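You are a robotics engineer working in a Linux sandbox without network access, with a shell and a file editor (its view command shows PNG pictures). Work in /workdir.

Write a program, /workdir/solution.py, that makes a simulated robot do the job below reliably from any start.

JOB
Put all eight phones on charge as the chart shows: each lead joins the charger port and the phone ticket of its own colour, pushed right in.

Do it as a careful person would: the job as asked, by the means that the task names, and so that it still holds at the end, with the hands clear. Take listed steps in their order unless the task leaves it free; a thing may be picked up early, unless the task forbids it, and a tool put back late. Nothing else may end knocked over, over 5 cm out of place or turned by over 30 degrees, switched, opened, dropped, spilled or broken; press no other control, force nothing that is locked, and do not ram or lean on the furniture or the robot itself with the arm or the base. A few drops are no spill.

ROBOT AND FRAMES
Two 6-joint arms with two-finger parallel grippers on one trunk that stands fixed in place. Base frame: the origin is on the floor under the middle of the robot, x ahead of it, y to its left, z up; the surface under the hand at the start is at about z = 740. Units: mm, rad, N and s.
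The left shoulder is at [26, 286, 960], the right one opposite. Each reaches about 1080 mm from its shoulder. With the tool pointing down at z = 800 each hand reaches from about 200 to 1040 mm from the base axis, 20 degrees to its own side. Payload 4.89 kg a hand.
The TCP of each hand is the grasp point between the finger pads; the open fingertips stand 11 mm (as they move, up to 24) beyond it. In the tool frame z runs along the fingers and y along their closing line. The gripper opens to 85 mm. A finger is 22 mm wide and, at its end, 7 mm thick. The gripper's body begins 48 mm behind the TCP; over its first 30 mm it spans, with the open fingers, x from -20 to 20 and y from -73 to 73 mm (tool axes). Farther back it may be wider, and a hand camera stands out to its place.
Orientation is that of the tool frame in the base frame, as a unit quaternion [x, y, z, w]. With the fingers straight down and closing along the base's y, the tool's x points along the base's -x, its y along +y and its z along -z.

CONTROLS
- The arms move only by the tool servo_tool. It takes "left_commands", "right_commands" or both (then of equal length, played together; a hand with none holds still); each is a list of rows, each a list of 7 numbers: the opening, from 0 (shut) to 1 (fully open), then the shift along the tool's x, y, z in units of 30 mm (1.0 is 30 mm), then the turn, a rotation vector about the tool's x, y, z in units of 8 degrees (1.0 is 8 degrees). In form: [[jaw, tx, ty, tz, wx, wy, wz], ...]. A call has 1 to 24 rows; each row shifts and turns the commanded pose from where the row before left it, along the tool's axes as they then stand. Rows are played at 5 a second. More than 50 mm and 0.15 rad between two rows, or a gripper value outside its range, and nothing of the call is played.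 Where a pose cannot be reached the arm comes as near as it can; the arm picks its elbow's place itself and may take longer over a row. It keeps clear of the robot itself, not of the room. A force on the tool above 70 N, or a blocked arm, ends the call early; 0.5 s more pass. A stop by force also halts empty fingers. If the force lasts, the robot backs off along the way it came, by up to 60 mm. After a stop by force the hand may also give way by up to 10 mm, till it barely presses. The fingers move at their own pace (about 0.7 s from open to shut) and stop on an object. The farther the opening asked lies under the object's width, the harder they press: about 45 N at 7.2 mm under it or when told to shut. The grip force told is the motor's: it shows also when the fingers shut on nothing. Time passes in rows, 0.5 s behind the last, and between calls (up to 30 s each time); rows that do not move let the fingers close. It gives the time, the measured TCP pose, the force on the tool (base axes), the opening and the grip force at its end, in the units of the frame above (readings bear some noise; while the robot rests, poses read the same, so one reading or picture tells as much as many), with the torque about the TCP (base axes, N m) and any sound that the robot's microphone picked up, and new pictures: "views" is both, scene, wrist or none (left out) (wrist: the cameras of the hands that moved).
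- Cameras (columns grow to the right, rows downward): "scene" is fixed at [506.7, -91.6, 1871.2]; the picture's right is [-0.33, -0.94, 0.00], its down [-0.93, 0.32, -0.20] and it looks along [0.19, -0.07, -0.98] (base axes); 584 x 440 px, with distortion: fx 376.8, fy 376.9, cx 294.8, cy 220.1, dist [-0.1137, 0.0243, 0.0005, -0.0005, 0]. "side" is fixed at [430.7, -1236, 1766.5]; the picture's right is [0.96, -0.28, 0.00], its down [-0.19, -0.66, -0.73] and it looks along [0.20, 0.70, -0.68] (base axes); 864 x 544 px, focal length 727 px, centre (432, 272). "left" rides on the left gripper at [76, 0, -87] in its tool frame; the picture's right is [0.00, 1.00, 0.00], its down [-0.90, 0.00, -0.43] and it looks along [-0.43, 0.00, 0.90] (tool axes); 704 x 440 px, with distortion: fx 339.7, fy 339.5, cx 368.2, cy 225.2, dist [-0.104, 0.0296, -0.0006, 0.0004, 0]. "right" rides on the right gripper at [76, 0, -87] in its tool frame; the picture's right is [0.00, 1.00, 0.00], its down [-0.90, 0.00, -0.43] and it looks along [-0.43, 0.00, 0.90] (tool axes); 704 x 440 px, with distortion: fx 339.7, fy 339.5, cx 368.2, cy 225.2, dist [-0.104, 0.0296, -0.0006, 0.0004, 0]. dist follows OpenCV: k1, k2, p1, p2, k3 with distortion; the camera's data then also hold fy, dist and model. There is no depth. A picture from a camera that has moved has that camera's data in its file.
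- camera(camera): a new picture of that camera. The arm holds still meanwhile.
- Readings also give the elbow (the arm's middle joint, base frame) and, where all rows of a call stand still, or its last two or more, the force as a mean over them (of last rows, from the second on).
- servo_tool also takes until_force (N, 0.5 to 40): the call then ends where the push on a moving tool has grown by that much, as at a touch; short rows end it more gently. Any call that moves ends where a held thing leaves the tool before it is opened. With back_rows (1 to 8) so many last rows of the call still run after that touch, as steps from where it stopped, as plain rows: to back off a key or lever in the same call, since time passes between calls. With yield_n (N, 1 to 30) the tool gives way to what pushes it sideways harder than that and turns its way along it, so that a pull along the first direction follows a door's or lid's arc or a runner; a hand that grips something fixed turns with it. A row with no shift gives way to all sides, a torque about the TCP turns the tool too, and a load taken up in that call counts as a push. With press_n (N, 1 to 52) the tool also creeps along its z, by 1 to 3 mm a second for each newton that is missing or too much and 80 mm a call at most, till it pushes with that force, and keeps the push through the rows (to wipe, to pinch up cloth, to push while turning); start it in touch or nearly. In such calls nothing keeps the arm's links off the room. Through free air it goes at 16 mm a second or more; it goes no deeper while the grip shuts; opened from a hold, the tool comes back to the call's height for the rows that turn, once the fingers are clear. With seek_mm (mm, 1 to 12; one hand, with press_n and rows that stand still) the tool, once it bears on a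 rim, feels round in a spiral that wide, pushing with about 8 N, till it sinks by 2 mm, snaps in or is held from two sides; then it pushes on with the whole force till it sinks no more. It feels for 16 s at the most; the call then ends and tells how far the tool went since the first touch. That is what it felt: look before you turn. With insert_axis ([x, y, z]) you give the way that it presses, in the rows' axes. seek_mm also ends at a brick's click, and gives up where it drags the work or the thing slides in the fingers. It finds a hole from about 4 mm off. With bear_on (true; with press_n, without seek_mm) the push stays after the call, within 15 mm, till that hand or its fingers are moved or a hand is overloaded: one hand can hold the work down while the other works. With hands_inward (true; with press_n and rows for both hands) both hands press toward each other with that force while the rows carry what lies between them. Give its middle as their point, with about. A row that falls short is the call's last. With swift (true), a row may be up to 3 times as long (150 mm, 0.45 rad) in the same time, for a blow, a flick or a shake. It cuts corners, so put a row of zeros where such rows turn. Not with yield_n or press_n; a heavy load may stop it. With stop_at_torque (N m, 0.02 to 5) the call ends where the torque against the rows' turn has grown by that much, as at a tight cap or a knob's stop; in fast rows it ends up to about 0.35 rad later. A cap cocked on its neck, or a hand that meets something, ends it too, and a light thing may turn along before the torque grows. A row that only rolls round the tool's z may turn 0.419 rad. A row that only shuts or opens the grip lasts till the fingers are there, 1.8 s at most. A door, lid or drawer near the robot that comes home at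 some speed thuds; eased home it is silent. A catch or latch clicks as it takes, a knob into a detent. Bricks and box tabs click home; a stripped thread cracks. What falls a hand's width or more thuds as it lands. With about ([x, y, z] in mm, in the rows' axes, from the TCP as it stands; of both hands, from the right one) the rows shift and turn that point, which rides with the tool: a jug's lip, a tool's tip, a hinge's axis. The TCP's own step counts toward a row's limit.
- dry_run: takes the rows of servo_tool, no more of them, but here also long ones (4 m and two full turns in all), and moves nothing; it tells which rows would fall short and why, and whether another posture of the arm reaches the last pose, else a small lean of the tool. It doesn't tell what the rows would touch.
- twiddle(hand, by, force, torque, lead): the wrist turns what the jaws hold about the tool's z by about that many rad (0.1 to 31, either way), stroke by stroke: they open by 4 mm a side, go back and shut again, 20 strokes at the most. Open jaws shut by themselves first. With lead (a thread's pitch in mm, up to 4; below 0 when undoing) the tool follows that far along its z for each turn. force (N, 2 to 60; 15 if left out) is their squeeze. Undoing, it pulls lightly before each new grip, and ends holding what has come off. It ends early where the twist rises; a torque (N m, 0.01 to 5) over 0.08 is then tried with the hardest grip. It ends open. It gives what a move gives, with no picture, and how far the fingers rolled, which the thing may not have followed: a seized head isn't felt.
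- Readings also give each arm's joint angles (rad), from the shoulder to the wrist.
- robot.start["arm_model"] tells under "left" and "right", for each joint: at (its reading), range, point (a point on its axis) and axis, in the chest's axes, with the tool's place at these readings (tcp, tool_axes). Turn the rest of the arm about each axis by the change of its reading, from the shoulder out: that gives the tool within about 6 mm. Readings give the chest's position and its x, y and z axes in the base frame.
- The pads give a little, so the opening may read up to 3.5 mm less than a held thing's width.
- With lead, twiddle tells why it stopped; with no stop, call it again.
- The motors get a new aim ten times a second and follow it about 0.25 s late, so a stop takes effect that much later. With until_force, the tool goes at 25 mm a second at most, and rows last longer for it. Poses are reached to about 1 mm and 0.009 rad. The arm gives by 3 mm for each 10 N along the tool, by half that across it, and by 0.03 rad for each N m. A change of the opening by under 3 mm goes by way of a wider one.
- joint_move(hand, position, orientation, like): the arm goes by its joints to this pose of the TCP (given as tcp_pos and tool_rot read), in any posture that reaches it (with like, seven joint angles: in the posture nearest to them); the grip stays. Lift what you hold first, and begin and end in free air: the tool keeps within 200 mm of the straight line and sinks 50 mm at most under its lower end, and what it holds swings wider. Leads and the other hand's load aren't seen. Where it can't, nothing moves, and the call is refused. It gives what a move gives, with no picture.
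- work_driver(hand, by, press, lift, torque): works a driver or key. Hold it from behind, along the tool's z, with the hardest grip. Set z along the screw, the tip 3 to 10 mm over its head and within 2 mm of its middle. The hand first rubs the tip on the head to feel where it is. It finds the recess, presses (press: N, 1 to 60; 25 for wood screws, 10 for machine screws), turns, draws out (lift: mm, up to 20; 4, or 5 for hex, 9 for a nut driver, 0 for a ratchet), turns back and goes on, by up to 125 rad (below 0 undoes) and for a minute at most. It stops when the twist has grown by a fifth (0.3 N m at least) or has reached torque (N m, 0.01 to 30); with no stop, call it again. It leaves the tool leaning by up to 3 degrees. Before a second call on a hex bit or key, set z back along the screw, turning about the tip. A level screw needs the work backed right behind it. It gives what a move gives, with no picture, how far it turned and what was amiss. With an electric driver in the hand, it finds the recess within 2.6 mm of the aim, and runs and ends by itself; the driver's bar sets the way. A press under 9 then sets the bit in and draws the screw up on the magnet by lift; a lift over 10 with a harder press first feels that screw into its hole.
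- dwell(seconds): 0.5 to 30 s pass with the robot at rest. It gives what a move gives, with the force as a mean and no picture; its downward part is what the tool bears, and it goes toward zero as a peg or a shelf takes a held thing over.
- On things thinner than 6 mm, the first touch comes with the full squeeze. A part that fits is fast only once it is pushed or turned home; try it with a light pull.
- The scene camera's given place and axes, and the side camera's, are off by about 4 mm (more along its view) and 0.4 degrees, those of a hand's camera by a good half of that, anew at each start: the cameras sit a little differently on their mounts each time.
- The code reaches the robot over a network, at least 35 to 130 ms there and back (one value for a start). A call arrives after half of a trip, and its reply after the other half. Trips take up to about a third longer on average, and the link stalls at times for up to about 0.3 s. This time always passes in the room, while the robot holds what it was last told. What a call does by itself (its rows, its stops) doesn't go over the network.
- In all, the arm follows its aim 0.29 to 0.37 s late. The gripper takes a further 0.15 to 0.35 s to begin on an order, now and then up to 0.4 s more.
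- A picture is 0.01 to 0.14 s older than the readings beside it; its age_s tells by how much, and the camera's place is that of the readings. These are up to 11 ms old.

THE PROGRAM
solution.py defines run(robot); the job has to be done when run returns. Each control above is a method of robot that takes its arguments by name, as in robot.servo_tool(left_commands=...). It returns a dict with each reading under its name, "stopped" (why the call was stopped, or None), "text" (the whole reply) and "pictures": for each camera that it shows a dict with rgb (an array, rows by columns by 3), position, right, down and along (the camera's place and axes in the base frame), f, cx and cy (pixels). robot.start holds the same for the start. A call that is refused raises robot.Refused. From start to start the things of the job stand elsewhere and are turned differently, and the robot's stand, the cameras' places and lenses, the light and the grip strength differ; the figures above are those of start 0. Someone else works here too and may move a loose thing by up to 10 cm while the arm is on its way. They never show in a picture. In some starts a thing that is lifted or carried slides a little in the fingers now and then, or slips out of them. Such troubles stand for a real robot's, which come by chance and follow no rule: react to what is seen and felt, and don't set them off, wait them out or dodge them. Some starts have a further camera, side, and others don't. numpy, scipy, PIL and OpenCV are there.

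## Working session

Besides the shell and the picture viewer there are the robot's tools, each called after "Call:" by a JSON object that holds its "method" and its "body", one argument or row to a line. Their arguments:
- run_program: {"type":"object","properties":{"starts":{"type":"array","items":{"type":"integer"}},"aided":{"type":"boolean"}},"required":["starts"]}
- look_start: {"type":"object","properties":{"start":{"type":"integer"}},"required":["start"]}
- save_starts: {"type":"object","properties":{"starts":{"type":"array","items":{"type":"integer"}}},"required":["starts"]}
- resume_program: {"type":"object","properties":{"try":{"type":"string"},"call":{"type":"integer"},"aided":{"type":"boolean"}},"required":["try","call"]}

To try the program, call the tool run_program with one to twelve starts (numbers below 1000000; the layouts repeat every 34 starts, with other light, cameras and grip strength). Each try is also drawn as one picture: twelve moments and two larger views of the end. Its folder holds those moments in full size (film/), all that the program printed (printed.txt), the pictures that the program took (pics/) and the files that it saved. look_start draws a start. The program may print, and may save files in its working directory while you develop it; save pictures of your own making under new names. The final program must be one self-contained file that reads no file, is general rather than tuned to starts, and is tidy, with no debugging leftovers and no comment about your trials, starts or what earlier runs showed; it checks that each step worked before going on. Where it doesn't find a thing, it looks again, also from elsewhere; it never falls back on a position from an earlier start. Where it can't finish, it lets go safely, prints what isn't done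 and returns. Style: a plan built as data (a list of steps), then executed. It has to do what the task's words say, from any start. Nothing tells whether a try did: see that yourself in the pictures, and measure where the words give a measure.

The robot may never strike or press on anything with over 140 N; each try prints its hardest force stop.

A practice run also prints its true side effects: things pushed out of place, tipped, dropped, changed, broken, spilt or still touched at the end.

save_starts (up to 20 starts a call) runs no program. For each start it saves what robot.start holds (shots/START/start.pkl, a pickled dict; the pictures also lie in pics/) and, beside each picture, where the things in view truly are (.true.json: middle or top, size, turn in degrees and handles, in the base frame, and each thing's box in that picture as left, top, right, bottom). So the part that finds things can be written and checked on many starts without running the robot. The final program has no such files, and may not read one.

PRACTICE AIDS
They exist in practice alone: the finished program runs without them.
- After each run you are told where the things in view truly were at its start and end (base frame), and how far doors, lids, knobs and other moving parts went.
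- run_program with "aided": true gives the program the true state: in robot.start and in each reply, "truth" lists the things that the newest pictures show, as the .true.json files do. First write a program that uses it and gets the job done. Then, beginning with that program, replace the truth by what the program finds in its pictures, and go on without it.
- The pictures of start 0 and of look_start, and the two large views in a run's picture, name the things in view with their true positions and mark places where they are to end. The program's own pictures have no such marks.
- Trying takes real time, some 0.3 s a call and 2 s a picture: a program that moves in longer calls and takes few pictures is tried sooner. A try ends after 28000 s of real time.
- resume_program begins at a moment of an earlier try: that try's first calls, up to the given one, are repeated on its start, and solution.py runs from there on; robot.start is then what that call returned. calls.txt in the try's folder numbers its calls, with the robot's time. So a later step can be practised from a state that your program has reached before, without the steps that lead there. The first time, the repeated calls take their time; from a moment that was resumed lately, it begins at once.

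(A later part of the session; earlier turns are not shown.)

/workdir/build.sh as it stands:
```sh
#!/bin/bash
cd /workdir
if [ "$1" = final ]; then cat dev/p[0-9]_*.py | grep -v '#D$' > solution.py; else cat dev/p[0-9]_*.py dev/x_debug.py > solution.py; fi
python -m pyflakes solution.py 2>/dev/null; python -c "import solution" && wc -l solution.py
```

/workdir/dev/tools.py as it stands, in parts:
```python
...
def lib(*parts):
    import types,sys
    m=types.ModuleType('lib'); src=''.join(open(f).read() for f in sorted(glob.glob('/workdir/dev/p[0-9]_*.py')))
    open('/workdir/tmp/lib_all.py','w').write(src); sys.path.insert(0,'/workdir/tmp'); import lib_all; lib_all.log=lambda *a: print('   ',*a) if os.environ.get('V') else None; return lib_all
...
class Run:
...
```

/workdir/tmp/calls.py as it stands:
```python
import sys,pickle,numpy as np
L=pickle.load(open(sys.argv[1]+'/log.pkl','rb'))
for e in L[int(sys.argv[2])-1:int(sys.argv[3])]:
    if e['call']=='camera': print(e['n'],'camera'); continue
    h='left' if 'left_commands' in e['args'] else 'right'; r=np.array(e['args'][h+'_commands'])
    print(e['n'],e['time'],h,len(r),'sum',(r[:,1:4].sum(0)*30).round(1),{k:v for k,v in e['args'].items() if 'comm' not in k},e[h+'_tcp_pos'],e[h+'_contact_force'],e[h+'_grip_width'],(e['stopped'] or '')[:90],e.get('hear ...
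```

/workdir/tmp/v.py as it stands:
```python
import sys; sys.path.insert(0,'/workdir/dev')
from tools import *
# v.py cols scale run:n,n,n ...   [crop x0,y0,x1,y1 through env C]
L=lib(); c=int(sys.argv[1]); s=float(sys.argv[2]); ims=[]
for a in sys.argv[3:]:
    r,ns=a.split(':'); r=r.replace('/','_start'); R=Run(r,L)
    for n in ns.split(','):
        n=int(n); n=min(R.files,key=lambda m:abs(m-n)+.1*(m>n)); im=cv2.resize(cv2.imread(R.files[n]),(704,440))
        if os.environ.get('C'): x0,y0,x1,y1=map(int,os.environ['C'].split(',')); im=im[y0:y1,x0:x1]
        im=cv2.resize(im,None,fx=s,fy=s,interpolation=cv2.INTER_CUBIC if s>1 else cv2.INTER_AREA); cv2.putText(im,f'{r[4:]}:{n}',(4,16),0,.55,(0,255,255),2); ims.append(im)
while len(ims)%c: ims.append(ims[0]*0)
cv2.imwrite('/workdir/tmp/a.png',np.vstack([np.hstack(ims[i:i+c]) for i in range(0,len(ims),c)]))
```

```bash
cd /workdir; ls runs/021_start78 runs/022_start73; cat runs/021_start78/log.txt | cut -c1-150; cat runs/022_start73/log.txt | head -20 | cut -c1-150; head -5 runs/021_start78/calls.txt; sed -n '171,176p' runs/020_start78/calls.txt | cut -c1-150
```

```text
runs/021_start78:
calls.txt
film
film.png
log.pkl
log.txt
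pics
printed.txt
solution.py

runs/022_start73:
calls.txt
film
film.png
log.pkl
log.txt
pics
printed.txt
solution.py
   0 p0       0s    0r == inspect_plugs
  13 p13    390s   26r inspect red usb 0.53 0.97 1.00 1.12
  13 p13    390s   26r inspect orange usb -2.86 0.07 0.48 0.43
  13 p13    390s   26r inspect red round 0.00 0.00 0.00 0.00
  13 p13    390s   27r inspect orange flat 0.00 0.00 0.00 0.00
  13 p13    390s   27r == press_home orange charger
  15 p13    397s   34r part [1.3 -1.2 -0.2 -0.4 -0.0 0.0] [0.0 -0.9 -1.0]
  20 p18    403s   42r down [-0.4 1.4 -0.4 0.1 -0.0 0.0] [-0.5 -0.1 0.1] False
  21 p18    404s   43r width 0.00 [-1.1 -0.3 -0.4]
  23 p18    407s   47r TROUBLE the plug has left its socket
  23 p18    407s   47r == inspect_plugs
  35 p35    416s   65r inspect red usb 0.32 0.97 1.00 1.05
  35 p35    416s   65r inspect red round -0.00 0.00 0.00 0.00
  35 p35    416s   65r inspect orange flat 0.00 0.00 0.00 0.00
  35 p35    416s   65r Traceback (most recent call last):
  File "solution.py", line 1812, in run
    _run(robot)
    ~~~~^^^^^^^
  File "solution.py", line 1752, in run
    job = Job(robot)
  File "solution.py", line 1777, in _resume
    if w==['END']: raise SystemError('end of the experiment')
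                   ^^^^^^^^^^^^^^^^^^^^^^^^^^^^^^^^^^^^^^^^^^
SystemError: end of the experiment

   0 p0       0s    0r == inspect_plugs
  14 p14    454s   31r inspect pink usb 0.48 0.78 1.00 -0.07
  14 p14    454s   31r == press_home pink charger
  16 p14    460s   35r part [-0.3 -0.8 -0.3 0.1 0.2 0.0] [-0.2 1.1 0.3]
  21 p19    466s   42r down [0.9 1.1 -1.2 -0.4 -0.5 -0.0] [1.0 -0.1 0.1] False
  22 p19    467s   44r width 16.30 [-0.3 -2.0 -0.6]
  23 p19    470s   48r push -1.82 [-2.5 -0.7 1.5] [] True
  25 p19    473s   52r == press_home pink phone
  27 p19    477s   55r down [0.9 1.2 0.9 0.1 0.2 0.3] [0.0 0.3 -0.3] False
  28 p19    478s   56r width 0.00 [-0.6 0.1 0.4]
  30 p19    481s   58r Traceback (most recent call last):
  File "solution.py", line 1812, in run
    _run(robot)
    ~~~~^^^^^^^
  File "solution.py", line 1752, in run
    job = Job(robot)
  File "solution.py", line 1778, in _resume
    execute(self,[Step(getattr(Job,w[0]),tuple(w[1:]))])
    ~~~~~~~^^^^^^^^^^^^^^^^^^^^^^^^^^^^^^^^^^^^^^^^^^^^^
  File "solution.py", line 1737, in execute
1 4.0 s servo_tool
2 6.3 s servo_tool
3 6.3 s camera
4 8.5 s servo_tool
5 8.5 s camera
171 379.3 s servo_tool
172 381.0 s servo_tool
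173 382.3 s servo_tool
174 385.6 s servo_tool
175 385.7 s camera
176 387.0 s servo_tool
```

View /workdir/runs/021_start78/film.png

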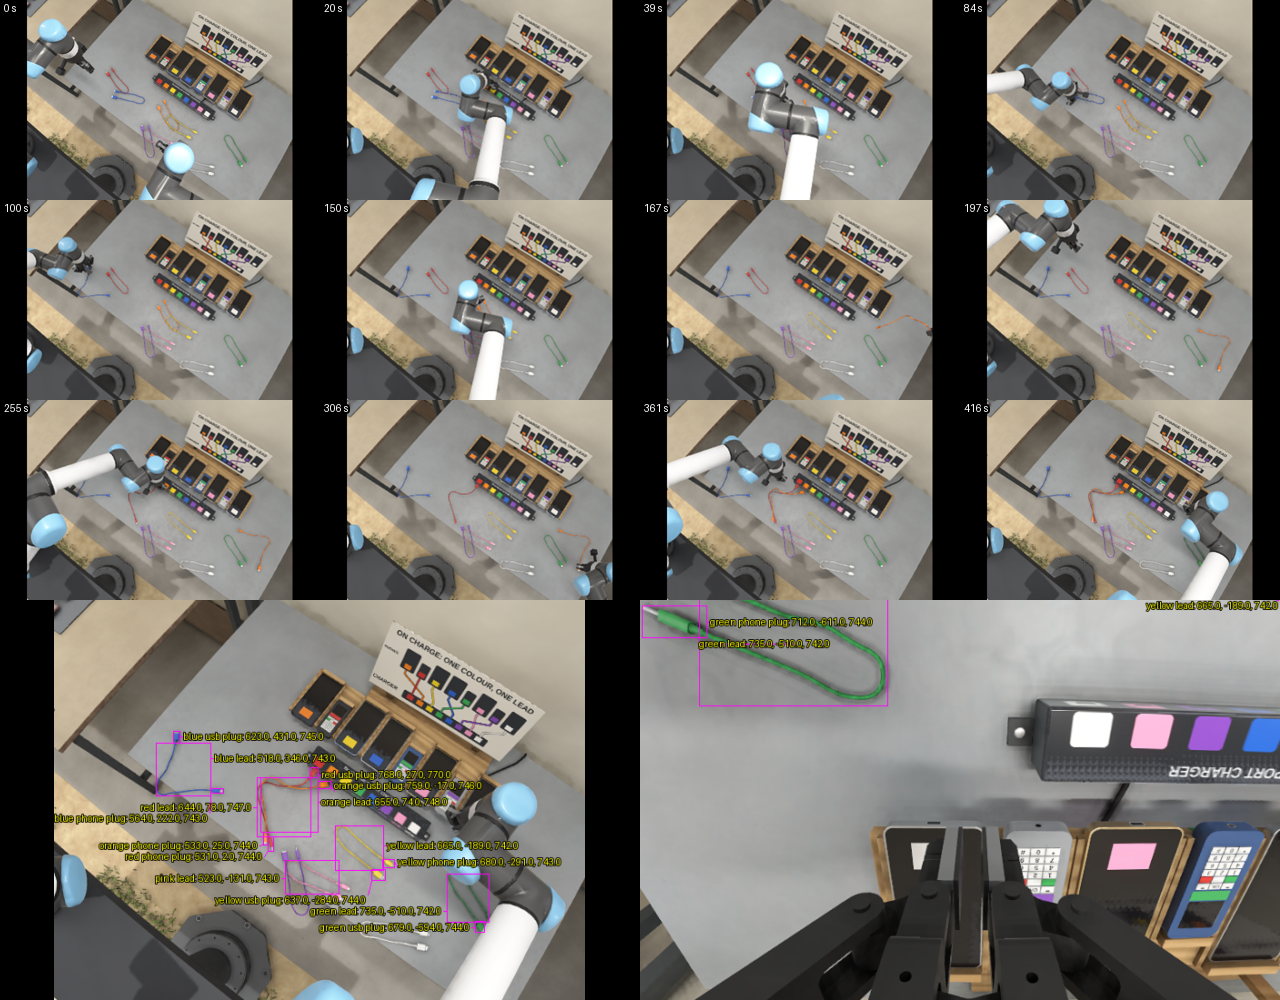

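```bash
cd /workdir && ./build.sh && rm -rf old/dev_v6 && cp -r dev old/dev_v6
```

```text
1802 solution.py
```

Call:
{"method": "run_program", "body": {
  "starts": [78,73,113,114,115,116,119,126,128,130,131,134]
}}

```text
start 78: the program ran to its end; ended at 965 s after 528 calls; force stops 0; side effects: none; picture: runs/023_start78/film.png
truly, at the start (base frame, mm): orange lead middle [657.0, -141.0, 742.0]; orange usb plug middle [676.0, -49.0, 744.0], turned -32.0 degrees; orange phone plug middle [723.0, -55.0, 743.0], turned -31.0 degrees; red lead middle [654.0, 214.0, 742.0]; red usb plug middle [663.0, 313.0, 744.0], turned -17.0 degrees; red phone plug middle [699.0, 310.0, 744.0], turned -18.0 degrees; yellow lead middle [652.0, -192.0, 745.0]; yellow usb plug middle [637.0, -284.0, 744.0], turned -169.0 degrees; yellow phone plug middle [680.0, -296.0, 743.0], turned -171.0 degrees; blue lead middle [630.0, 105.0, 743.0]; blue usb plug middle [574.0, 191.0, 744.0], turned 23.0 degrees; blue phone plug middle [608.0, 202.0, 744.0], turned 24.0 degrees; green lead middle [735.0, -510.0, 742.0]; green usb plug middle [679.0, -594.0, 744.0], turned 157.0 degrees; green phone plug middle [712.0, -611.0, 744.0], turned 157.0 degrees; pink lead middle [523.0, -131.0, 743.0]
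truly, at the end (base frame, mm): orange lead middle [738.0, 79.0, 779.0]; orange usb plug middle [768.0, -17.0, 770.0], turned -90.0 degrees; orange phone plug middle [849.0, 139.0, 810.0], turned -90.0 degrees; red lead middle [748.0, 11.0, 768.0]; red usb plug middle [769.0, 27.0, 770.0], turned -90.0 degrees; red phone plug middle [851.0, 64.0, 814.0], turned -90.0 degrees; yellow lead middle [729.0, -3.0, 770.0]; yellow usb plug middle [769.0, -63.0, 770.0], turned -90.0 degrees; yellow phone plug middle [849.0, -12.0, 810.0], turned -90.0 degrees; blue lead middle [743.0, -89.0, 772.0]; blue usb plug middle [768.0, -153.0, 770.0], turned -90.0 degrees; blue phone plug middle [849.0, -99.0, 810.0], turned -90.0 degrees; green lead middle [744.0, -176.0, 774.0]; green usb plug middle [768.0, -108.0, 770.0], turned -90.0 degrees; green phone plug middle [851.0, -174.0, 814.0], turned -90.0 degrees; pink lead middle [747.0, -204.0, 770.0]
plug_in yellow charger: the plug didn't go in
All eight phones are on charge.
troubles 1 real 1877 cpu 168

start 73: the program ran to its end; ended at 1062 s after 527 calls; force stops 0; side effects: none; picture: runs/023_start73/film.png
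truly, at the start (base frame, mm): orange lead middle [803.0, -110.0, 742.0]; orange usb plug middle [736.0, -34.0, 744.0], turned 31.0 degrees; orange phone plug middle [767.0, -16.0, 743.0], turned 31.0 degrees; red lead middle [795.0, 54.0, 742.0]; red usb plug middle [822.0, 149.0, 744.0], turned -24.0 degrees; red phone plug middle [856.0, 137.0, 744.0], turned -24.0 degrees; yellow lead middle [666.0, -239.0, 742.0]; yellow usb plug middle [625.0, -332.0, 744.0], turned 167.0 degrees; yellow phone plug middle [660.0, -340.0, 743.0], turned 167.0 degrees; blue lead middle [788.0, 172.0, 742.0]; blue usb plug middle [772.0, 268.0, 744.0], turned 7.0 degrees; blue phone plug middle [808.0, 273.0, 743.0], turned 7.0 degrees; green lead middle [972.0, -634.0, 742.0]; green usb plug middle [900.0, -705.0, 744.0], turned 145.0 degrees; green phone plug middle [928.0, -728.0, 744.0], turned 145.0 degrees; pink lead middle [707.0, -364.0, 742.0]
truly, at the end (base frame, mm): orange lead middle [837.0, -21.0, 780.0]; orange usb plug middle [868.0, -117.0, 770.0], turned -90.0 degrees; orange phone plug middle [949.0, 39.0, 811.0], turned -90.0 degrees; red lead middle [836.0, -81.0, 770.0]; red usb plug middle [869.0, -73.0, 770.0], turned -90.0 degrees; red phone plug middle [951.0, -36.0, 814.0], turned -90.0 degrees; yellow lead middle [827.0, -105.0, 770.0]; yellow usb plug middle [869.0, -163.0, 770.0], turned -90.0 degrees; yellow phone plug middle [949.0, -111.0, 810.0], turned -90.0 degrees; blue lead middle [840.0, -191.0, 772.0]; blue usb plug middle [868.0, -253.0, 771.0], turned -90.0 degrees; blue phone plug middle [949.0, -199.0, 810.0], turned -90.0 degrees; green lead middle [839.0, -276.0, 782.0]; green usb plug middle [868.0, -207.0, 770.0], turned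 -90.0 degrees; green phone plug middle [951.0, -274.0, 813.0], turned -90.0 degrees; pink lead middle [828.0, -349.0, 769.0]
All eight phones are on charge.
troubles 0 real 1943 cpu 181

start 113: the program ran to its end; ended at 1023 s after 561 calls; force stops 0; side effects: none; picture: runs/023_start113/film.png
truly, at the start (base frame, mm): orange lead middle [653.0, -113.0, 742.0]; orange usb plug middle [646.0, -12.0, 744.0], turned -6.0 degrees; orange phone plug middle [681.0, -16.0, 743.0], turned -6.0 degrees; red lead middle [755.0, 212.0, 742.0]; red usb plug middle [683.0, 284.0, 744.0], turned 35.0 degrees; red phone plug middle [711.0, 306.0, 744.0], turned 35.0 degrees; yellow lead middle [575.0, -154.0, 742.0]; yellow usb plug middle [548.0, -252.0, 744.0], turned 175.0 degrees; yellow phone plug middle [584.0, -255.0, 743.0], turned 175.0 degrees; blue lead middle [466.0, 118.0, 742.0]; blue usb plug middle [504.0, 211.0, 744.0], turned -32.0 degrees; blue phone plug middle [535.0, 192.0, 743.0], turned -32.0 degrees; green lead middle [716.0, -463.0, 742.0]; green usb plug middle [744.0, -561.0, 744.0], turned -154.0 degrees; green phone plug middle [777.0, -547.0, 744.0], turned -154.0 degrees; pink lead middle [503.0, -216.0, 743.0]
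truly, at the end (base frame, mm): orange lead middle [687.0, 79.0, 781.0]; orange usb plug middle [718.0, -18.0, 771.0], turned -90.0 degrees; orange phone plug middle [799.0, 139.0, 810.0], turned -90.0 degrees; red lead middle [688.0, 14.0, 772.0]; red usb plug middle [718.0, 27.0, 770.0], turned -90.0 degrees; red phone plug middle [801.0, 64.0, 813.0], turned -90.0 degrees; yellow lead middle [681.0, -2.0, 767.0]; yellow usb plug middle [719.0, -62.0, 770.0], turned -90.0 degrees; yellow phone plug middle [799.0, -11.0, 810.0], turned -90.0 degrees; blue lead middle [690.0, -91.0, 778.0]; blue usb plug middle [719.0, -153.0, 770.0], turned -90.0 degrees; blue phone plug middle [799.0, -99.0, 810.0], turned -90.0 degrees; green lead middle [698.0, -177.0, 770.0]; green usb plug middle [718.0, -108.0, 770.0], turned -90.0 degrees; green phone plug middle [801.0, -175.0, 813.0], turned -90.0 degrees; pink lead middle [686.0, -210.0, 771.0]
plug_in pink charger: other leads crowd the plug
plug_in purple phone: something is in the fingers' way
plug_in blue phone: other leads crowd the plug
All eight phones are on charge.
troubles 3 real 1940 cpu 151

start 114: the program ran to its end; ended at 1084 s after 559 calls; force stops 0; side effects: none; picture: runs/023_start114/film.png
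truly, at the start (base frame, mm): orange lead middle [708.0, -125.0, 744.0]; orange usb plug middle [686.0, -17.0, 744.0], turned -2.0 degrees; orange phone plug middle [784.0, -47.0, 744.0], turned -33.0 degrees; red lead middle [811.0, 97.0, 742.0]; red usb plug middle [805.0, 195.0, 744.0], turned 1.0 degrees; red phone plug middle [841.0, 198.0, 744.0], turned 1.0 degrees; yellow lead middle [724.0, -142.0, 742.0]; yellow usb plug middle [731.0, -251.0, 744.0], turned -165.0 degrees; yellow phone plug middle [775.0, -222.0, 743.0], turned -170.0 degrees; blue lead middle [628.0, 215.0, 742.0]; blue usb plug middle [658.0, 312.0, 744.0], turned -28.0 degrees; blue phone plug middle [690.0, 295.0, 743.0], turned -28.0 degrees; green lead middle [702.0, -498.0, 742.0]; green usb plug middle [749.0, -587.0, 744.0], turned -142.0 degrees; green phone plug middle [779.0, -567.0, 744.0], turned -142.0 degrees; pink lead middle [579.0, -146.0, 743.0]
truly, at the end (base frame, mm): orange lead middle [790.0, 79.0, 776.0]; orange usb plug middle [818.0, -18.0, 770.0], turned -90.0 degrees; orange phone plug middle [899.0, 138.0, 810.0], turned -90.0 degrees; red lead middle [797.0, 88.0, 776.0]; red usb plug middle [819.0, 27.0, 770.0], turned -90.0 degrees; red phone plug middle [901.0, 64.0, 814.0], turned -90.0 degrees; yellow lead middle [778.0, -6.0, 769.0]; yellow usb plug middle [818.0, -62.0, 771.0], turned -90.0 degrees; yellow phone plug middle [899.0, -11.0, 811.0], turned -90.0 degrees; blue lead middle [793.0, -89.0, 774.0]; blue usb plug middle [818.0, -153.0, 770.0], turned -90.0 degrees; blue phone plug middle [899.0, -99.0, 810.0], turned -90.0 degrees; green lead middle [789.0, -176.0, 780.0]; green usb plug middle [818.0, -108.0, 770.0], turned -90.0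 degrees; green phone plug middle [901.0, -174.0, 813.0], turned -90.0 degrees; pink lead middle [798.0, -209.0, 766.0]
plug_in yellow charger: the white lead lies where its loop will be
All eight phones are on charge.
troubles 1 real 2054 cpu 220

start 115: the program ran to its end; ended at 1755 s after 946 calls; force stops 0; side effects: cb red lead a on the floor; cb red lead b on the floor; picture: runs/023_start115/film.png
truly, at the start (base frame, mm): orange lead middle [657.0, -180.0, 744.0]; orange usb plug middle [638.0, -81.0, 744.0], turned -2.0 degrees; orange phone plug middle [674.0, -81.0, 743.0], turned 3.0 degrees; red lead middle [755.0, -31.0, 742.0]; red usb plug middle [791.0, 64.0, 744.0], turned -32.0 degrees; red phone plug middle [823.0, 47.0, 744.0], turned -32.0 degrees; yellow lead middle [688.0, -349.0, 742.0]; yellow usb plug middle [718.0, -445.0, 744.0], turned -152.0 degrees; yellow phone plug middle [750.0, -429.0, 743.0], turned -152.0 degrees; blue lead middle [728.0, 127.0, 742.0]; blue usb plug middle [689.0, 221.0, 744.0], turned 12.0 degrees; blue phone plug middle [724.0, 228.0, 743.0], turned 12.0 degrees; green lead middle [764.0, -563.0, 742.0]; green usb plug middle [775.0, -664.0, 744.0], turned -164.0 degrees; green phone plug middle [811.0, -656.0, 744.0], turned -164.0 degrees; pink lead middle [648.0, -224.0, 744.0]
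truly, at the end (base frame, mm): orange lead middle [734.0, -21.0, 779.0]; orange usb plug middle [769.0, -118.0, 770.0], turned -90.0 degrees; orange phone plug middle [849.0, 39.0, 810.0], turned -90.0 degrees; red lead middle [337.0, 313.0, 5.0]; red usb plug middle [452.0, 240.0, 6.0], turned 60.0 degrees; red phone plug middle [372.0, 439.0, 5.0], turned 149.0 degrees; yellow lead middle [747.0, -96.0, 775.0]; yellow usb plug middle [768.0, -163.0, 770.0], turned 90.0 degrees; yellow phone plug middle [849.0, -111.0, 810.0], turned 90.0 degrees; blue lead middle [743.0, -188.0, 774.0]; blue usb plug middle [768.0, -252.0, 770.0], turned -90.0 degrees; blue phone plug middle [849.0, -199.0, 810.0], turned -90.0 degrees; green lead middle [746.0, -277.0, 772.0]; green usb plug middle [768.0, -208.0, 770.0], turned -90.0 degrees; green phone plug middle [850.0, -274.0, 813.0], turned -90.0 degrees; pink lead middle [748.0, -317.0, 768.0]
plug_in green charger: something is in the fingers' way
plug_in red charger: the yellow lead lies where its loop will be
plug_in yellow charger: other leads crowd the plug
plug_in white charger: other leads crowd the plug
plug_in red charger: the yellow lead lies where its loop will be
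survey_leads: the right hand was stopped in row 8 (right hand): the held thing left the tool; the commanded pose is now the measured one
plug_in yellow charger: other leads crowd the plug
plug_in white charger: other leads crowd the plug
plug_in orange phone: other leads crowd the plug
plug_in red charger: the plug wasn't found
plug_in white charger: other leads crowd the plug
free_lead red: the cable can't be pinched
plug_in white phone: the plug didn't click
press_home white phone: the plug has left its socket
plug_in red charger: the plug wasn't found
free_lead red: the cable can't be pinched
plug_in red charger: the plug wasn't found
free_lead red: the cable can't be pinched
Not plugged in: red at the charger, red at the phone
troubles 18 real 3017 cpu 416

start 116: the program ran to its end; ended at 1109 s after 588 calls; force stops 0; side effects: none; picture: runs/023_start116/film.png
truly, at the start (base frame, mm): orange lead middle [720.0, -209.0, 744.0]; orange usb plug middle [750.0, -112.0, 745.0], turned -28.0 degrees; orange phone plug middle [783.0, -131.0, 744.0], turned -28.0 degrees; red lead middle [863.0, 12.0, 742.0]; red usb plug middle [849.0, 108.0, 744.0], turned 9.0 degrees; red phone plug middle [885.0, 116.0, 744.0], turned 9.0 degrees; yellow lead middle [832.0, -312.0, 742.0]; yellow usb plug middle [795.0, -406.0, 744.0], turned 169.0 degrees; yellow phone plug middle [830.0, -412.0, 743.0], turned 169.0 degrees; blue lead middle [618.0, 152.0, 742.0]; blue usb plug middle [664.0, 242.0, 744.0], turned -37.0 degrees; blue phone plug middle [693.0, 220.0, 743.0], turned -37.0 degrees; green lead middle [819.0, -565.0, 742.0]; green usb plug middle [789.0, -662.0, 744.0], turned 173.0 degrees; green phone plug middle [825.0,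 -669.0, 744.0], turned 173.0 degrees; pink lead middle [643.0, -253.0, 742.0]
truly, at the end (base frame, mm): orange lead middle [836.0, -19.0, 779.0]; orange usb plug middle [868.0, -118.0, 770.0], turned -90.0 degrees; orange phone plug middle [949.0, 39.0, 810.0], turned -90.0 degrees; red lead middle [845.0, -12.0, 778.0]; red usb plug middle [869.0, -73.0, 770.0], turned -90.0 degrees; red phone plug middle [951.0, -36.0, 814.0], turned -90.0 degrees; yellow lead middle [829.0, -105.0, 767.0]; yellow usb plug middle [868.0, -162.0, 770.0], turned -90.0 degrees; yellow phone plug middle [949.0, -111.0, 810.0], turned -90.0 degrees; blue lead middle [841.0, -188.0, 781.0]; blue usb plug middle [868.0, -253.0, 770.0], turned -90.0 degrees; blue phone plug middle [949.0, -199.0, 810.0], turned -90.0 degrees; green lead middle [846.0, -277.0, 773.0]; green usb plug middle [868.0, -207.0, 770.0], turned -90.0 degrees; green phone plug middle [951.0, -274.0, 813.0], turned -90.0 degrees; pink lead middle [847.0, -310.0, 766.0]
plug_in orange charger: other leads crowd the plug
plug_in white phone: the plug didn't click
press_home white phone: the plug has left its socket
plug_in orange charger: the plug slid in the fingers
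All eight phones are on charge.
troubles 4 real 2032 cpu 184

start 119: the program ran to its end; ended at 763 s after 431 calls; force stops 0; side effects: none; picture: runs/023_start119/film.png
truly, at the start (base frame, mm): orange lead middle [710.0, -130.0, 742.0]; orange usb plug middle [660.0, -42.0, 744.0], turned 19.0 degrees; orange phone plug middle [695.0, -31.0, 743.0], turned 19.0 degrees; red lead middle [805.0, 157.0, 742.0]; red usb plug middle [737.0, 233.0, 744.0], turned 31.0 degrees; red phone plug middle [767.0, 254.0, 744.0], turned 31.0 degrees; yellow lead middle [741.0, -186.0, 749.0]; yellow usb plug middle [686.0, -264.0, 744.0], turned 143.0 degrees; yellow phone plug middle [715.0, -285.0, 744.0], turned 143.0 degrees; blue lead middle [649.0, 188.0, 742.0]; blue usb plug middle [631.0, 287.0, 744.0], turned 0.0 degrees; blue phone plug middle [667.0, 287.0, 743.0], turned 0.0 degrees; green lead middle [721.0, -366.0, 742.0]; green usb plug middle [746.0, -465.0, 744.0], turned -156.0 degrees; green phone plug middle [780.0, -452.0, 744.0], turned -156.0 degrees; pink lead middle [538.0, -162.0, 744.0]
truly, at the end (base frame, mm): orange lead middle [737.0, 29.0, 781.0]; orange usb plug middle [768.0, -68.0, 770.0], turned -90.0 degrees; orange phone plug middle [849.0, 89.0, 810.0], turned -90.0 degrees; red lead middle [737.0, -35.0, 771.0]; red usb plug middle [768.0, -23.0, 770.0], turned -90.0 degrees; red phone plug middle [851.0, 13.0, 814.0], turned -90.0 degrees; yellow lead middle [727.0, -58.0, 767.0]; yellow usb plug middle [768.0, -112.0, 770.0], turned -90.0 degrees; yellow phone plug middle [849.0, -61.0, 810.0], turned -90.0 degrees; blue lead middle [740.0, -138.0, 782.0]; blue usb plug middle [769.0, -202.0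, 770.0], turned -90.0 degrees; blue phone plug middle [849.0, -149.0, 810.0], turned -90.0 degrees; green lead middle [753.0, -225.0, 772.0]; green usb plug middle [768.0, -157.0, 770.0], turned -90.0 degrees; green phone plug middle [851.0, -224.0, 814.0], turned -90.0 degrees; pink lead middle [734.0, -266.0, 767.0]
plug_in white charger: the right hand was stopped in row 9 (right hand): the held thing left the tool; the commanded pose is now the measured one
All eight phones are on charge.
troubles 1 real 1570 cpu 119

start 126: the program ran to its end; ended at 841 s after 466 calls; force stops 0; side effects: none; picture: runs/023_start126/film.png
truly, at the start (base frame, mm): orange lead middle [727.0, -47.0, 742.0]; orange usb plug middle [717.0, 53.0, 744.0], turned -5.0 degrees; orange phone plug middle [753.0, 50.0, 743.0], turned -5.0 degrees; red lead middle [718.0, 105.0, 742.0]; red usb plug middle [768.0, 191.0, 744.0], turned -34.0 degrees; red phone plug middle [800.0, 173.0, 744.0], turned -34.0 degrees; yellow lead middle [764.0, -368.0, 742.0]; yellow usb plug middle [767.0, -458.0, 744.0], turned 172.0 degrees; yellow phone plug middle [803.0, -463.0, 743.0], turned 172.0 degrees; blue lead middle [647.0, 189.0, 742.0]; blue usb plug middle [584.0, 268.0, 744.0], turned 28.0 degrees; blue phone plug middle [616.0, 285.0, 743.0], turned 28.0 degrees; green lead middle [711.0, -462.0, 742.0]; green usb plug middle [757.0, -553.0, 744.0], turned -143.0 degrees; green phone plug middle [787.0, -533.0, 744.0], turned -143.0 degrees; pink lead middle [614.0, -289.0, 742.0]
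truly, at the end (base frame, mm): orange lead middle [739.0, 29.0, 777.0]; orange usb plug middle [768.0, -68.0, 770.0], turned -90.0 degrees; orange phone plug middle [849.0, 89.0, 810.0], turned -90.0 degrees; red lead middle [745.0, 38.0, 782.0]; red usb plug middle [769.0, -23.0, 770.0], turned -90.0 degrees; red phone plug middle [851.0, 13.0, 814.0], turned -90.0 degrees; yellow lead middle [724.0, -73.0, 771.0]; yellow usb plug middle [768.0, -113.0, 770.0], turned -90.0 degrees; yellow phone plug middle [849.0, -61.0, 810.0], turned -90.0 degrees; blue lead middle [744.0, -138.0, 773.0]; blue usb plug middle [768.0, -203.0, 770.0], turned -90.0 degrees; blue phone plug middle [849.0, -149.0, 810.0], turned -90.0 degrees; green lead middle [750.0, -225.0, 772.0]; green usb plug middle [768.0, -157.0, 770.0], turned -90.0 degrees; green phone plug middle [851.0, -224.0, 814.0], turned -90.0 degrees; pink lead middle [749.0, -259.0, 766.0]
All eight phones are on charge.
troubles 0 real 1723 cpu 161

start 128: the program ran to its end; ended at 1223 s after 631 calls; force stops 0; side effects: none; picture: runs/023_start128/film.png
truly, at the start (base frame, mm): orange lead middle [737.0, -100.0, 742.0]; orange usb plug middle [723.0, 0.0, 744.0], turned -2.0 degrees; orange phone plug middle [759.0, -2.0, 743.0], turned -2.0 degrees; red lead middle [742.0, 75.0, 742.0]; red usb plug middle [767.0, 168.0, 744.0], turned -15.0 degrees; red phone plug middle [802.0, 162.0, 744.0], turned -15.0 degrees; yellow lead middle [729.0, -257.0, 743.0]; yellow usb plug middle [771.0, -351.0, 744.0], turned -148.0 degrees; yellow phone plug middle [798.0, -328.0, 743.0], turned -146.0 degrees; blue lead middle [635.0, 171.0, 742.0]; blue usb plug middle [647.0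, 272.0, 744.0], turned -17.0 degrees; blue phone plug middle [681.0, 261.0, 743.0], turned -17.0 degrees; green lead middle [698.0, -515.0, 744.0]; green usb plug middle [745.0, -605.0, 744.0], turned -142.0 degrees; green phone plug middle [775.0, -585.0, 744.0], turned -142.0 degrees; pink lead middle [663.0, -215.0, 743.0]
truly, at the end (base frame, mm): orange lead middle [785.0, 79.0, 782.0]; orange usb plug middle [818.0, -18.0, 770.0], turned -90.0 degrees; orange phone plug middle [899.0, 139.0, 810.0], turned -90.0 degrees; red lead middle [795.0, 85.0, 778.0]; red usb plug middle [819.0, 27.0, 770.0], turned -90.0 degrees; red phone plug middle [901.0, 64.0, 814.0], turned -90.0 degrees; yellow lead middle [779.0, -4.0, 769.0]; yellow usb plug middle [819.0, -62.0, 770.0], turned -90.0 degrees; yellow phone plug middle [899.0, -11.0, 810.0], turned -90.0 degrees; blue lead middle [790.0, -88.0, 780.0]; blue usb plug middle [819.0, -152.0, 770.0], turned -90.0 degrees; blue phone plug middle [899.0, -99.0, 810.0], turned -90.0 degrees; green lead middle [801.0, -176.0, 772.0]; green usb plug middle [818.0, -108.0, 770.0], turned -90.0 degrees; green phone plug middle [901.0, -174.0, 814.0], turned -90.0 degrees; pink lead middle [781.0, -219.0, 768.0]
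plug_in pink charger: other leads crowd the plug
plug_in blue phone: other leads crowd the plug
plug_in orange charger: the plug slid in the fingers
plug_in white phone: the fingers shut on nothing
plug_in purple charger: the plug didn't go in
All eight phones are on charge.
troubles 5 real 2268 cpu 215

start 130: the program ran to its end; ended at 2593 s after 1262 calls; force stops 0; side effects: none; picture: runs/023_start130/film.png
truly, at the start (base frame, mm): orange lead middle [797.0, -144.0, 742.0]; orange usb plug middle [723.0, -75.0, 744.0], turned 37.0 degrees; orange phone plug middle [752.0, -54.0, 743.0], turned 37.0 degrees; red lead middle [915.0, -7.0, 743.0]; red usb plug middle [890.0, 90.0, 744.0], turned 7.0 degrees; red phone plug middle [925.0, 97.0, 744.0], turned 7.0 degrees; yellow lead middle [807.0, -279.0, 742.0]; yellow usb plug middle [742.0, -356.0, 744.0], turned 150.0 degrees; yellow phone plug middle [774.0, -374.0, 743.0], turned 150.0 degrees; blue lead middle [638.0, -55.0, 742.0]; blue usb plug middle [649.0, 46.0, 744.0], turned -16.0 degrees; blue phone plug middle [683.0, 35.0, 743.0], turned -16.0 degrees; green lead middle [864.0, -559.0, 742.0]; green usb plug middle [807.0, -642.0, 744.0], turned 156.0 degrees; green phone plug middle [839.0, -659.0, 744.0], turned 156.0 degrees; pink lead middle [662.0, -294.0, 742.0]
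truly, at the end (base frame, mm): orange lead middle [774.0, -643.0, 745.0]; orange usb plug middle [894.0, -709.0, 747.0], turned -107.0 degrees; orange phone plug middle [647.0, -699.0, 743.0], turned 120.0 degrees; red lead middle [838.0, -135.0, 771.0]; red usb plug middle [868.0, -123.0, 770.0], turned -90.0 degrees; red phone plug middle [951.0, -86.0, 814.0], turned -90.0 degrees; yellow lead middle [828.0, -155.0, 769.0]; yellow usb plug middle [868.0, -212.0, 770.0], turned -90.0 degrees; yellow phone plug middle [949.0, -161.0, 811.0], turned -90.0 degrees; blue lead middle [846.0, -237.0, 772.0]; blue usb plug middle [869.0, -302.0, 770.0], turned -90.0 degrees; blue phone plug middle [949.0, -249.0, 810.0], turned -90.0 degrees; green lead middle [836.0, -324.0, 784.0]; green usb plug middle [869.0, -257.0, 770.0], turned -90.0 degrees; green phone plug middle [951.0, -324.0, 813.0], turned -90.0 degrees; pink lead middle [843.0, -353.0, 778.0]
measure_sockets: the pink phone wasn't found
plug_in red phone: the fingers shut to 12.4 mm
plug_in red phone: other leads crowd the plug
plug_in yellow charger: the white lead lies where its loop will be
plug_in green charger: the white lead lies where its loop will be
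plug_in orange charger: the white lead lies where its loop will be
plug_in orange charger: no arm gets the plug to its socket
plug_in yellow charger: the white lead lies where its loop will be
plug_in orange charger: no arm gets the plug to its socket
plug_in orange charger: no arm gets the plug to its socket
plug_in orange charger: no arm gets the plug to its socket
plug_in orange charger: something is in the fingers' way
plug_in orange charger: the plug slid in the fingers
plug_in orange charger: something is in the fingers' way
Not plugged in: orange at the charger, orange at the phone
troubles 14 real 3927 cpu 532

start 131: the program ran to its end; ended at 1774 s after 919 calls; force stops 0; side effects: none; picture: runs/023_start131/film.png
truly, at the start (base frame, mm): orange lead middle [667.0, -161.0, 742.0]; orange usb plug middle [695.0, -65.0, 744.0], turned -26.0 degrees; orange phone plug middle [728.0, -79.0, 743.0], turned -27.0 degrees; red lead middle [746.0, 142.0, 742.0]; red usb plug middle [705.0, 235.0, 744.0], turned 13.0 degrees; red phone plug middle [739.0, 246.0, 744.0], turned 13.0 degrees; yellow lead middle [794.0, -296.0, 742.0]; yellow usb plug middle [808.0, -396.0, 744.0], turned -162.0 degrees; yellow phone plug middle [843.0, -385.0, 743.0], turned -162.0 degrees; blue lead middle [649.0, 91.0, 742.0]; blue usb plug middle [636.0, 190.0, 744.0], turned -16.0 degrees; blue phone plug middle [671.0, 180.0, 743.0], turned -16.0 degrees; green lead middle [797.0, -474.0, 742.0]; green usb plug middle [789.0, -574.0, 744.0], turned -177.0 degrees; green phone plug middle [825.0, -574.0, 744.0], turned -177.0 degrees; pink lead middle [590.0, -154.0, 744.0]
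truly, at the end (base frame, mm): orange lead middle [791.0, 79.0, 774.0]; orange usb plug middle [819.0, -17.0, 770.0], turned -90.0 degrees; orange phone plug middle [899.0, 139.0, 810.0], turned -90.0 degrees; red lead middle [798.0, 88.0, 780.0]; red usb plug middle [819.0, 27.0, 770.0], turned -90.0 degrees; red phone plug middle [901.0, 64.0, 814.0], turned -90.0 degrees; yellow lead middle [778.0, -6.0, 768.0]; yellow usb plug middle [819.0, -62.0, 770.0], turned -90.0 degrees; yellow phone plug middle [899.0, -11.0, 811.0], turned -90.0 degrees; blue lead middle [780.0, -112.0, 795.0]; blue usb plug middle [819.0, -153.0, 770.0], turned -90.0 degrees; blue phone plug middle [899.0, -99.0, 811.0], turned -90.0 degrees; green lead middle [796.0, -176.0, 773.0]; green usb plug middle [819.0, -107.0, 770.0], turned -90.0 degrees; green phone plug middle [901.0, -174.0, 814.0], turned -90.0 degrees; pink lead middle [797.0, -294.0, 779.0]
set_aside pink charger: the plug wasn't found
set_aside pink charger: the plug wasn't found
plug_in orange phone: something is in the fingers' way
plug_in pink charger: the plug wasn't found
plug_in white charger: the plug wasn't found
plug_in white charger: the plug wasn't found
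plug_in white charger: the plug wasn't found
plug_in white charger: the plug wasn't found
All eight phones are on charge.
troubles 8 real 2864 cpu 404

start 134: the program ran to its end; ended at 964 s after 489 calls; force stops 0; side effects: none; picture: runs/023_start134/film.png
truly, at the start (base frame, mm): orange lead middle [851.0, -117.0, 742.0]; orange usb plug middle [849.0, -17.0, 744.0], turned -5.0 degrees; orange phone plug middle [884.0, -21.0, 743.0], turned -5.0 degrees; red lead middle [833.0, 23.0, 742.0]; red usb plug middle [860.0, 120.0, 744.0], turned -23.0 degrees; red phone plug middle [894.0, 109.0, 744.0], turned -23.0 degrees; yellow lead middle [697.0, -328.0, 746.0]; yellow usb plug middle [661.0, -424.0, 744.0], turned 176.0 degrees; yellow phone plug middle [697.0, -426.0, 743.0], turned 175.0 degrees; blue lead middle [773.0, 61.0, 742.0]; blue usb plug middle [767.0, 163.0, 744.0], turned -7.0 degrees; blue phone plug middle [803.0, 158.0, 743.0], turned -7.0 degrees; green lead middle [854.0, -649.0, 742.0]; green usb plug middle [829.0, -747.0, 744.0], turned 176.0 degrees; green phone plug middle [864.0, -752.0, 744.0], turned 176.0 degrees; pink lead middle [675.0, -273.0, 742.0]
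truly, at the end (base frame, mm): orange lead middle [841.0, -70.0, 773.0]; orange usb plug middle [869.0, -167.0, 770.0], turned -90.0 degrees; orange phone plug middle [949.0, -11.0, 810.0], turned -90.0 degrees; red lead middle [838.0, -65.0, 794.0]; red usb plug middle [868.0, -122.0, 770.0], turned -90.0 degrees; red phone plug middle [951.0, -85.0, 814.0], turned -90.0 degrees; yellow lead middle [829.0, -149.0, 773.0]; yellow usb plug middle [868.0, -212.0, 770.0], turned -90.0 degrees; yellow phone plug middle [949.0, -161.0, 810.0], turned -90.0 degrees; blue lead middle [846.0, -237.0, 770.0]; blue usb plug middle [868.0, -302.0, 771.0], turned -91.0 degrees; blue phone plug middle [949.0, -249.0, 810.0], turned -90.0 degrees; green lead middle [838.0, -326.0, 782.0]; green usb plug middle [869.0, -258.0, 770.0], turned -90.0 degrees; green phone plug middle [951.0, -324.0, 813.0], turned -90.0 degrees; pink lead middle [836.0, -360.0, 768.0]
plug_in green charger: the right hand was stopped in row 9 (right hand): the held thing left the tool; the commanded pose is now the measured one
All eight phones are on charge.
troubles 1 real 1741 cpu 173
```

```bash
cd /workdir; R=0,400 python tmp/tr.py 023/115
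```

```text
##### runs/023_start115
ok: p0:loca p0:meas p18:surv p30:set_-ora-cha p34:surv p56:set_-pur-cha p60:surv p82:set_-yel-cha p86:surv p108:pin-cha p127:pin-pho
p148 == plug_in green charger
p156 sight right [2 -439 4 -73 0 0] 0.96 -> [1 -440 4 -73 0 0] 1.00
p156 grip right [-4 -423 24 -73 0 0] 23.50 16.14
p156 TROUBLE something is in the fingers' way
ok: p156:surv
p171 == plug_in red charger
p175 sight right [20 299 4 57 0 0] 0.95 -> [20 300 4 58 0 0] 0.98
p175 grip right [9 286 24 58 0 0] 23.50 5.84
p175 width 16.10 
p175 taken 16.10 [0 0 0] [10 284 24 58 0 0]
p181 place [-195 -90 90] 62.94
p181 TROUBLE the yellow lead lies where its loop will be
ok: p181:surv
p199 == plug_in yellow charger
p203 sight right [-227 8 4 -70 0 2] 0.85 -> [-229 9 4 -70 0 0] 0.50
p203 rival [-226 10 3 -66 0 0] 0.45
p209 sight right [-226 9 4 -69 -1 0] 0.86 -> [-228 9 4 -70 0 0] 0.57
p209 rival [-229 9 3 -73 0 0] 0.55
p209 grip right [-234 26 24 -70 0 0] 21.00 417.23
p209 TROUBLE other leads crowd the plug
ok: p209:surv p221:gre-cha p238:gre-pho p259:blu-cha p285:blu-pho
p305 == plug_in white charger
p313 sight right [-241 -456 4 -57 0 0] 0.93 -> [-241 -456 4 -57 -6 1] 0.78
p313 rival [-239 -455 3 -53 0 0] 0.53
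p313 grip right [-251 -441 24 -57 0 0] 21.00 380.08
p313 TROUBLE other leads crowd the plug
ok: p313:surv p325:pur-cha p348:pur-pho
p368 == plug_in red charger
p376 sight right [-187 -92 4 57 0 1] 0.96 -> [-187 -91 4 56 0 0] 0.99
p376 grip right [-197 -106 24 56 0 0] 26.00 0.00
p376 width 16.10 
p376 taken 16.10 [0 0 3] [-196 -103 23 56 0 0]
p382 place [-235 570 105] 16.63
p382 TROUBLE the yellow lead lies where its loop will be
p382 == survey_leads
p396 HEARD thud
p396 TROUBLE the right hand was stopped in row 8 (right hand): the held thing left the tool; the commanded pose is now the measure
p396 == survey_leads
p396 HEARD thud, thud
```

```bash
cd /workdir && python tmp/calls.py runs/023_start115 376 400 | grep -v camera | cut -c1-190; python - <<'E'
import sys; sys.path.insert(0,'/workdir/dev')
from tools import *
L=lib(); R=Run('023_start115',L); print([n for n in R.files if 140<n<425], R.site.origin)
E
python tmp/v.py 3 0.75 023/115:376,382,391,393,395,397,399,401,403
```

```text
377 726.0 right 5 sum [16.9 29.3 94. ] {} [575.7, -338.3, 781.8] [1.0, -0.7, -0.3] 26.0   []
378 728.1 right 7 sum [-2.4 -1.4 16.7] {'until_force': 5} [579.1, -335.0, 763.8] [0.6, -0.3, 1.3] 25.7   []
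379 729.4 right 1 sum [0. 0. 0.] {} [579.0, -334.8, 764.2] [-0.5, 0.8, 3.9] 16.1   []
380 731.8 right 9 sum [ 7.00e-01  2.00e-01 -3.96e+02] {} [578.2, -338.3, 1159.4] [0.3, -0.2, -0.2] 16.1   []
381 734.3 right 8 sum [-181.4  186.9   -1.6] {} [635.8, -75.0, 1161.1] [0.2, -0.6, -0.5] 16.1   []
383 739.6 right 18 sum [-119.1  177.7    1.4] {} [571.2, 166.7, 1159.2] [0.0, -0.3, -0.1] 16.1   []
384 742.2 right 10 sum [-110.7  -10.2  193.8] {} [555.7, 277.0, 964.6] [0.0, 0.1, -1.4] 16.1   []
385 744.5 right 8 sum [-49.9  -1.  188.1] {} [541.5, 322.8, 777.0] [-0.1, -0.3, 0.1] 16.1   []
386 746.1 right 5 sum [-1.  -2.7 12.3] {'until_force': 5} [544.4, 324.7, 764.5] [0.1, 0.0, 0.5] 16.1   []
387 747.6 right 1 sum [0. 0. 0.] {} [544.4, 324.7, 764.6] [-0.8, -0.3, -0.3] 26.3   []
388 749.3 right 5 sum [ 2.00e-01 -1.00e-01 -1.11e+02] {} [545.5, 324.4, 875.6] [0.1, -0.4, -0.3] 26.3   []
389 754.5 right 23 sum [ 569.7 -597.9 -144.1] {} [731.5, -609.9, 1019.4] [0.8, 0.9, -0.2] 26.2   []
391 756.2 right 4 sum [126.2 -21.  -31. ] {} [604.9, -630.1, 1050.0] [0.2, -0.6, -0.9] 26.2   []
393 759.2 right 7 sum [ -0.4 269.2  -0.9] {} [605.5, -362.9, 1050.2] [0.6, 1.2, 0.1] 26.2   []
395 761.4 right 7 sum [  0.3 262.   -0.7] {} [605.9, -103.7, 1049.4] [0.8, 0.4, 0.1] 26.2   []
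397 763.9 right 8 sum [ 8.000e-01  2.728e+02 -2.000e-01] {} [607.3, 172.0, 1053.4] [0.1, 0.3, 0.1] 23.2 stopped in row 8 (right hand): the held thing left the tool; the commanded pose is now
398 769.3 right 19 sum [-128.7 -782.7   33. ] {} [738.7, -613.3, 1021.8] [0.2, 0.0, 0.7] 23.2  thud, thud []
400 771.0 right 5 sum [133.3 -17.8 -28.9] {} [600.2, -633.2, 1048.1] [0.1, 0.3, 1.5] 23.2   []
[143, 148, 154, 156, 161, 163, 165, 167, 169, 171, 173, 175, 181, 189, 191, 193, 195, 197, 199, 201, 203, 205, 207, 209, 211, 213, 215, 217, 219, 221, 223, 225, 231, 234, 238, 244, 246, 248, 254, 259, 265, 267, 273, 276, 280, 285, 291, 293, 295, 301, 305, 311, 313, 315, 317, 319, 321, 323, 325, 327, 329, 335, 338, 342, 348, 354, 356, 358, 364, 368, 374, 376, 382, 390, 392, 394, 396, 399, 401, 403, 405, 407, 409, 411, 413, 415, 417, 419, 421, 423] [ 775.2 -230.8  770.6]
```

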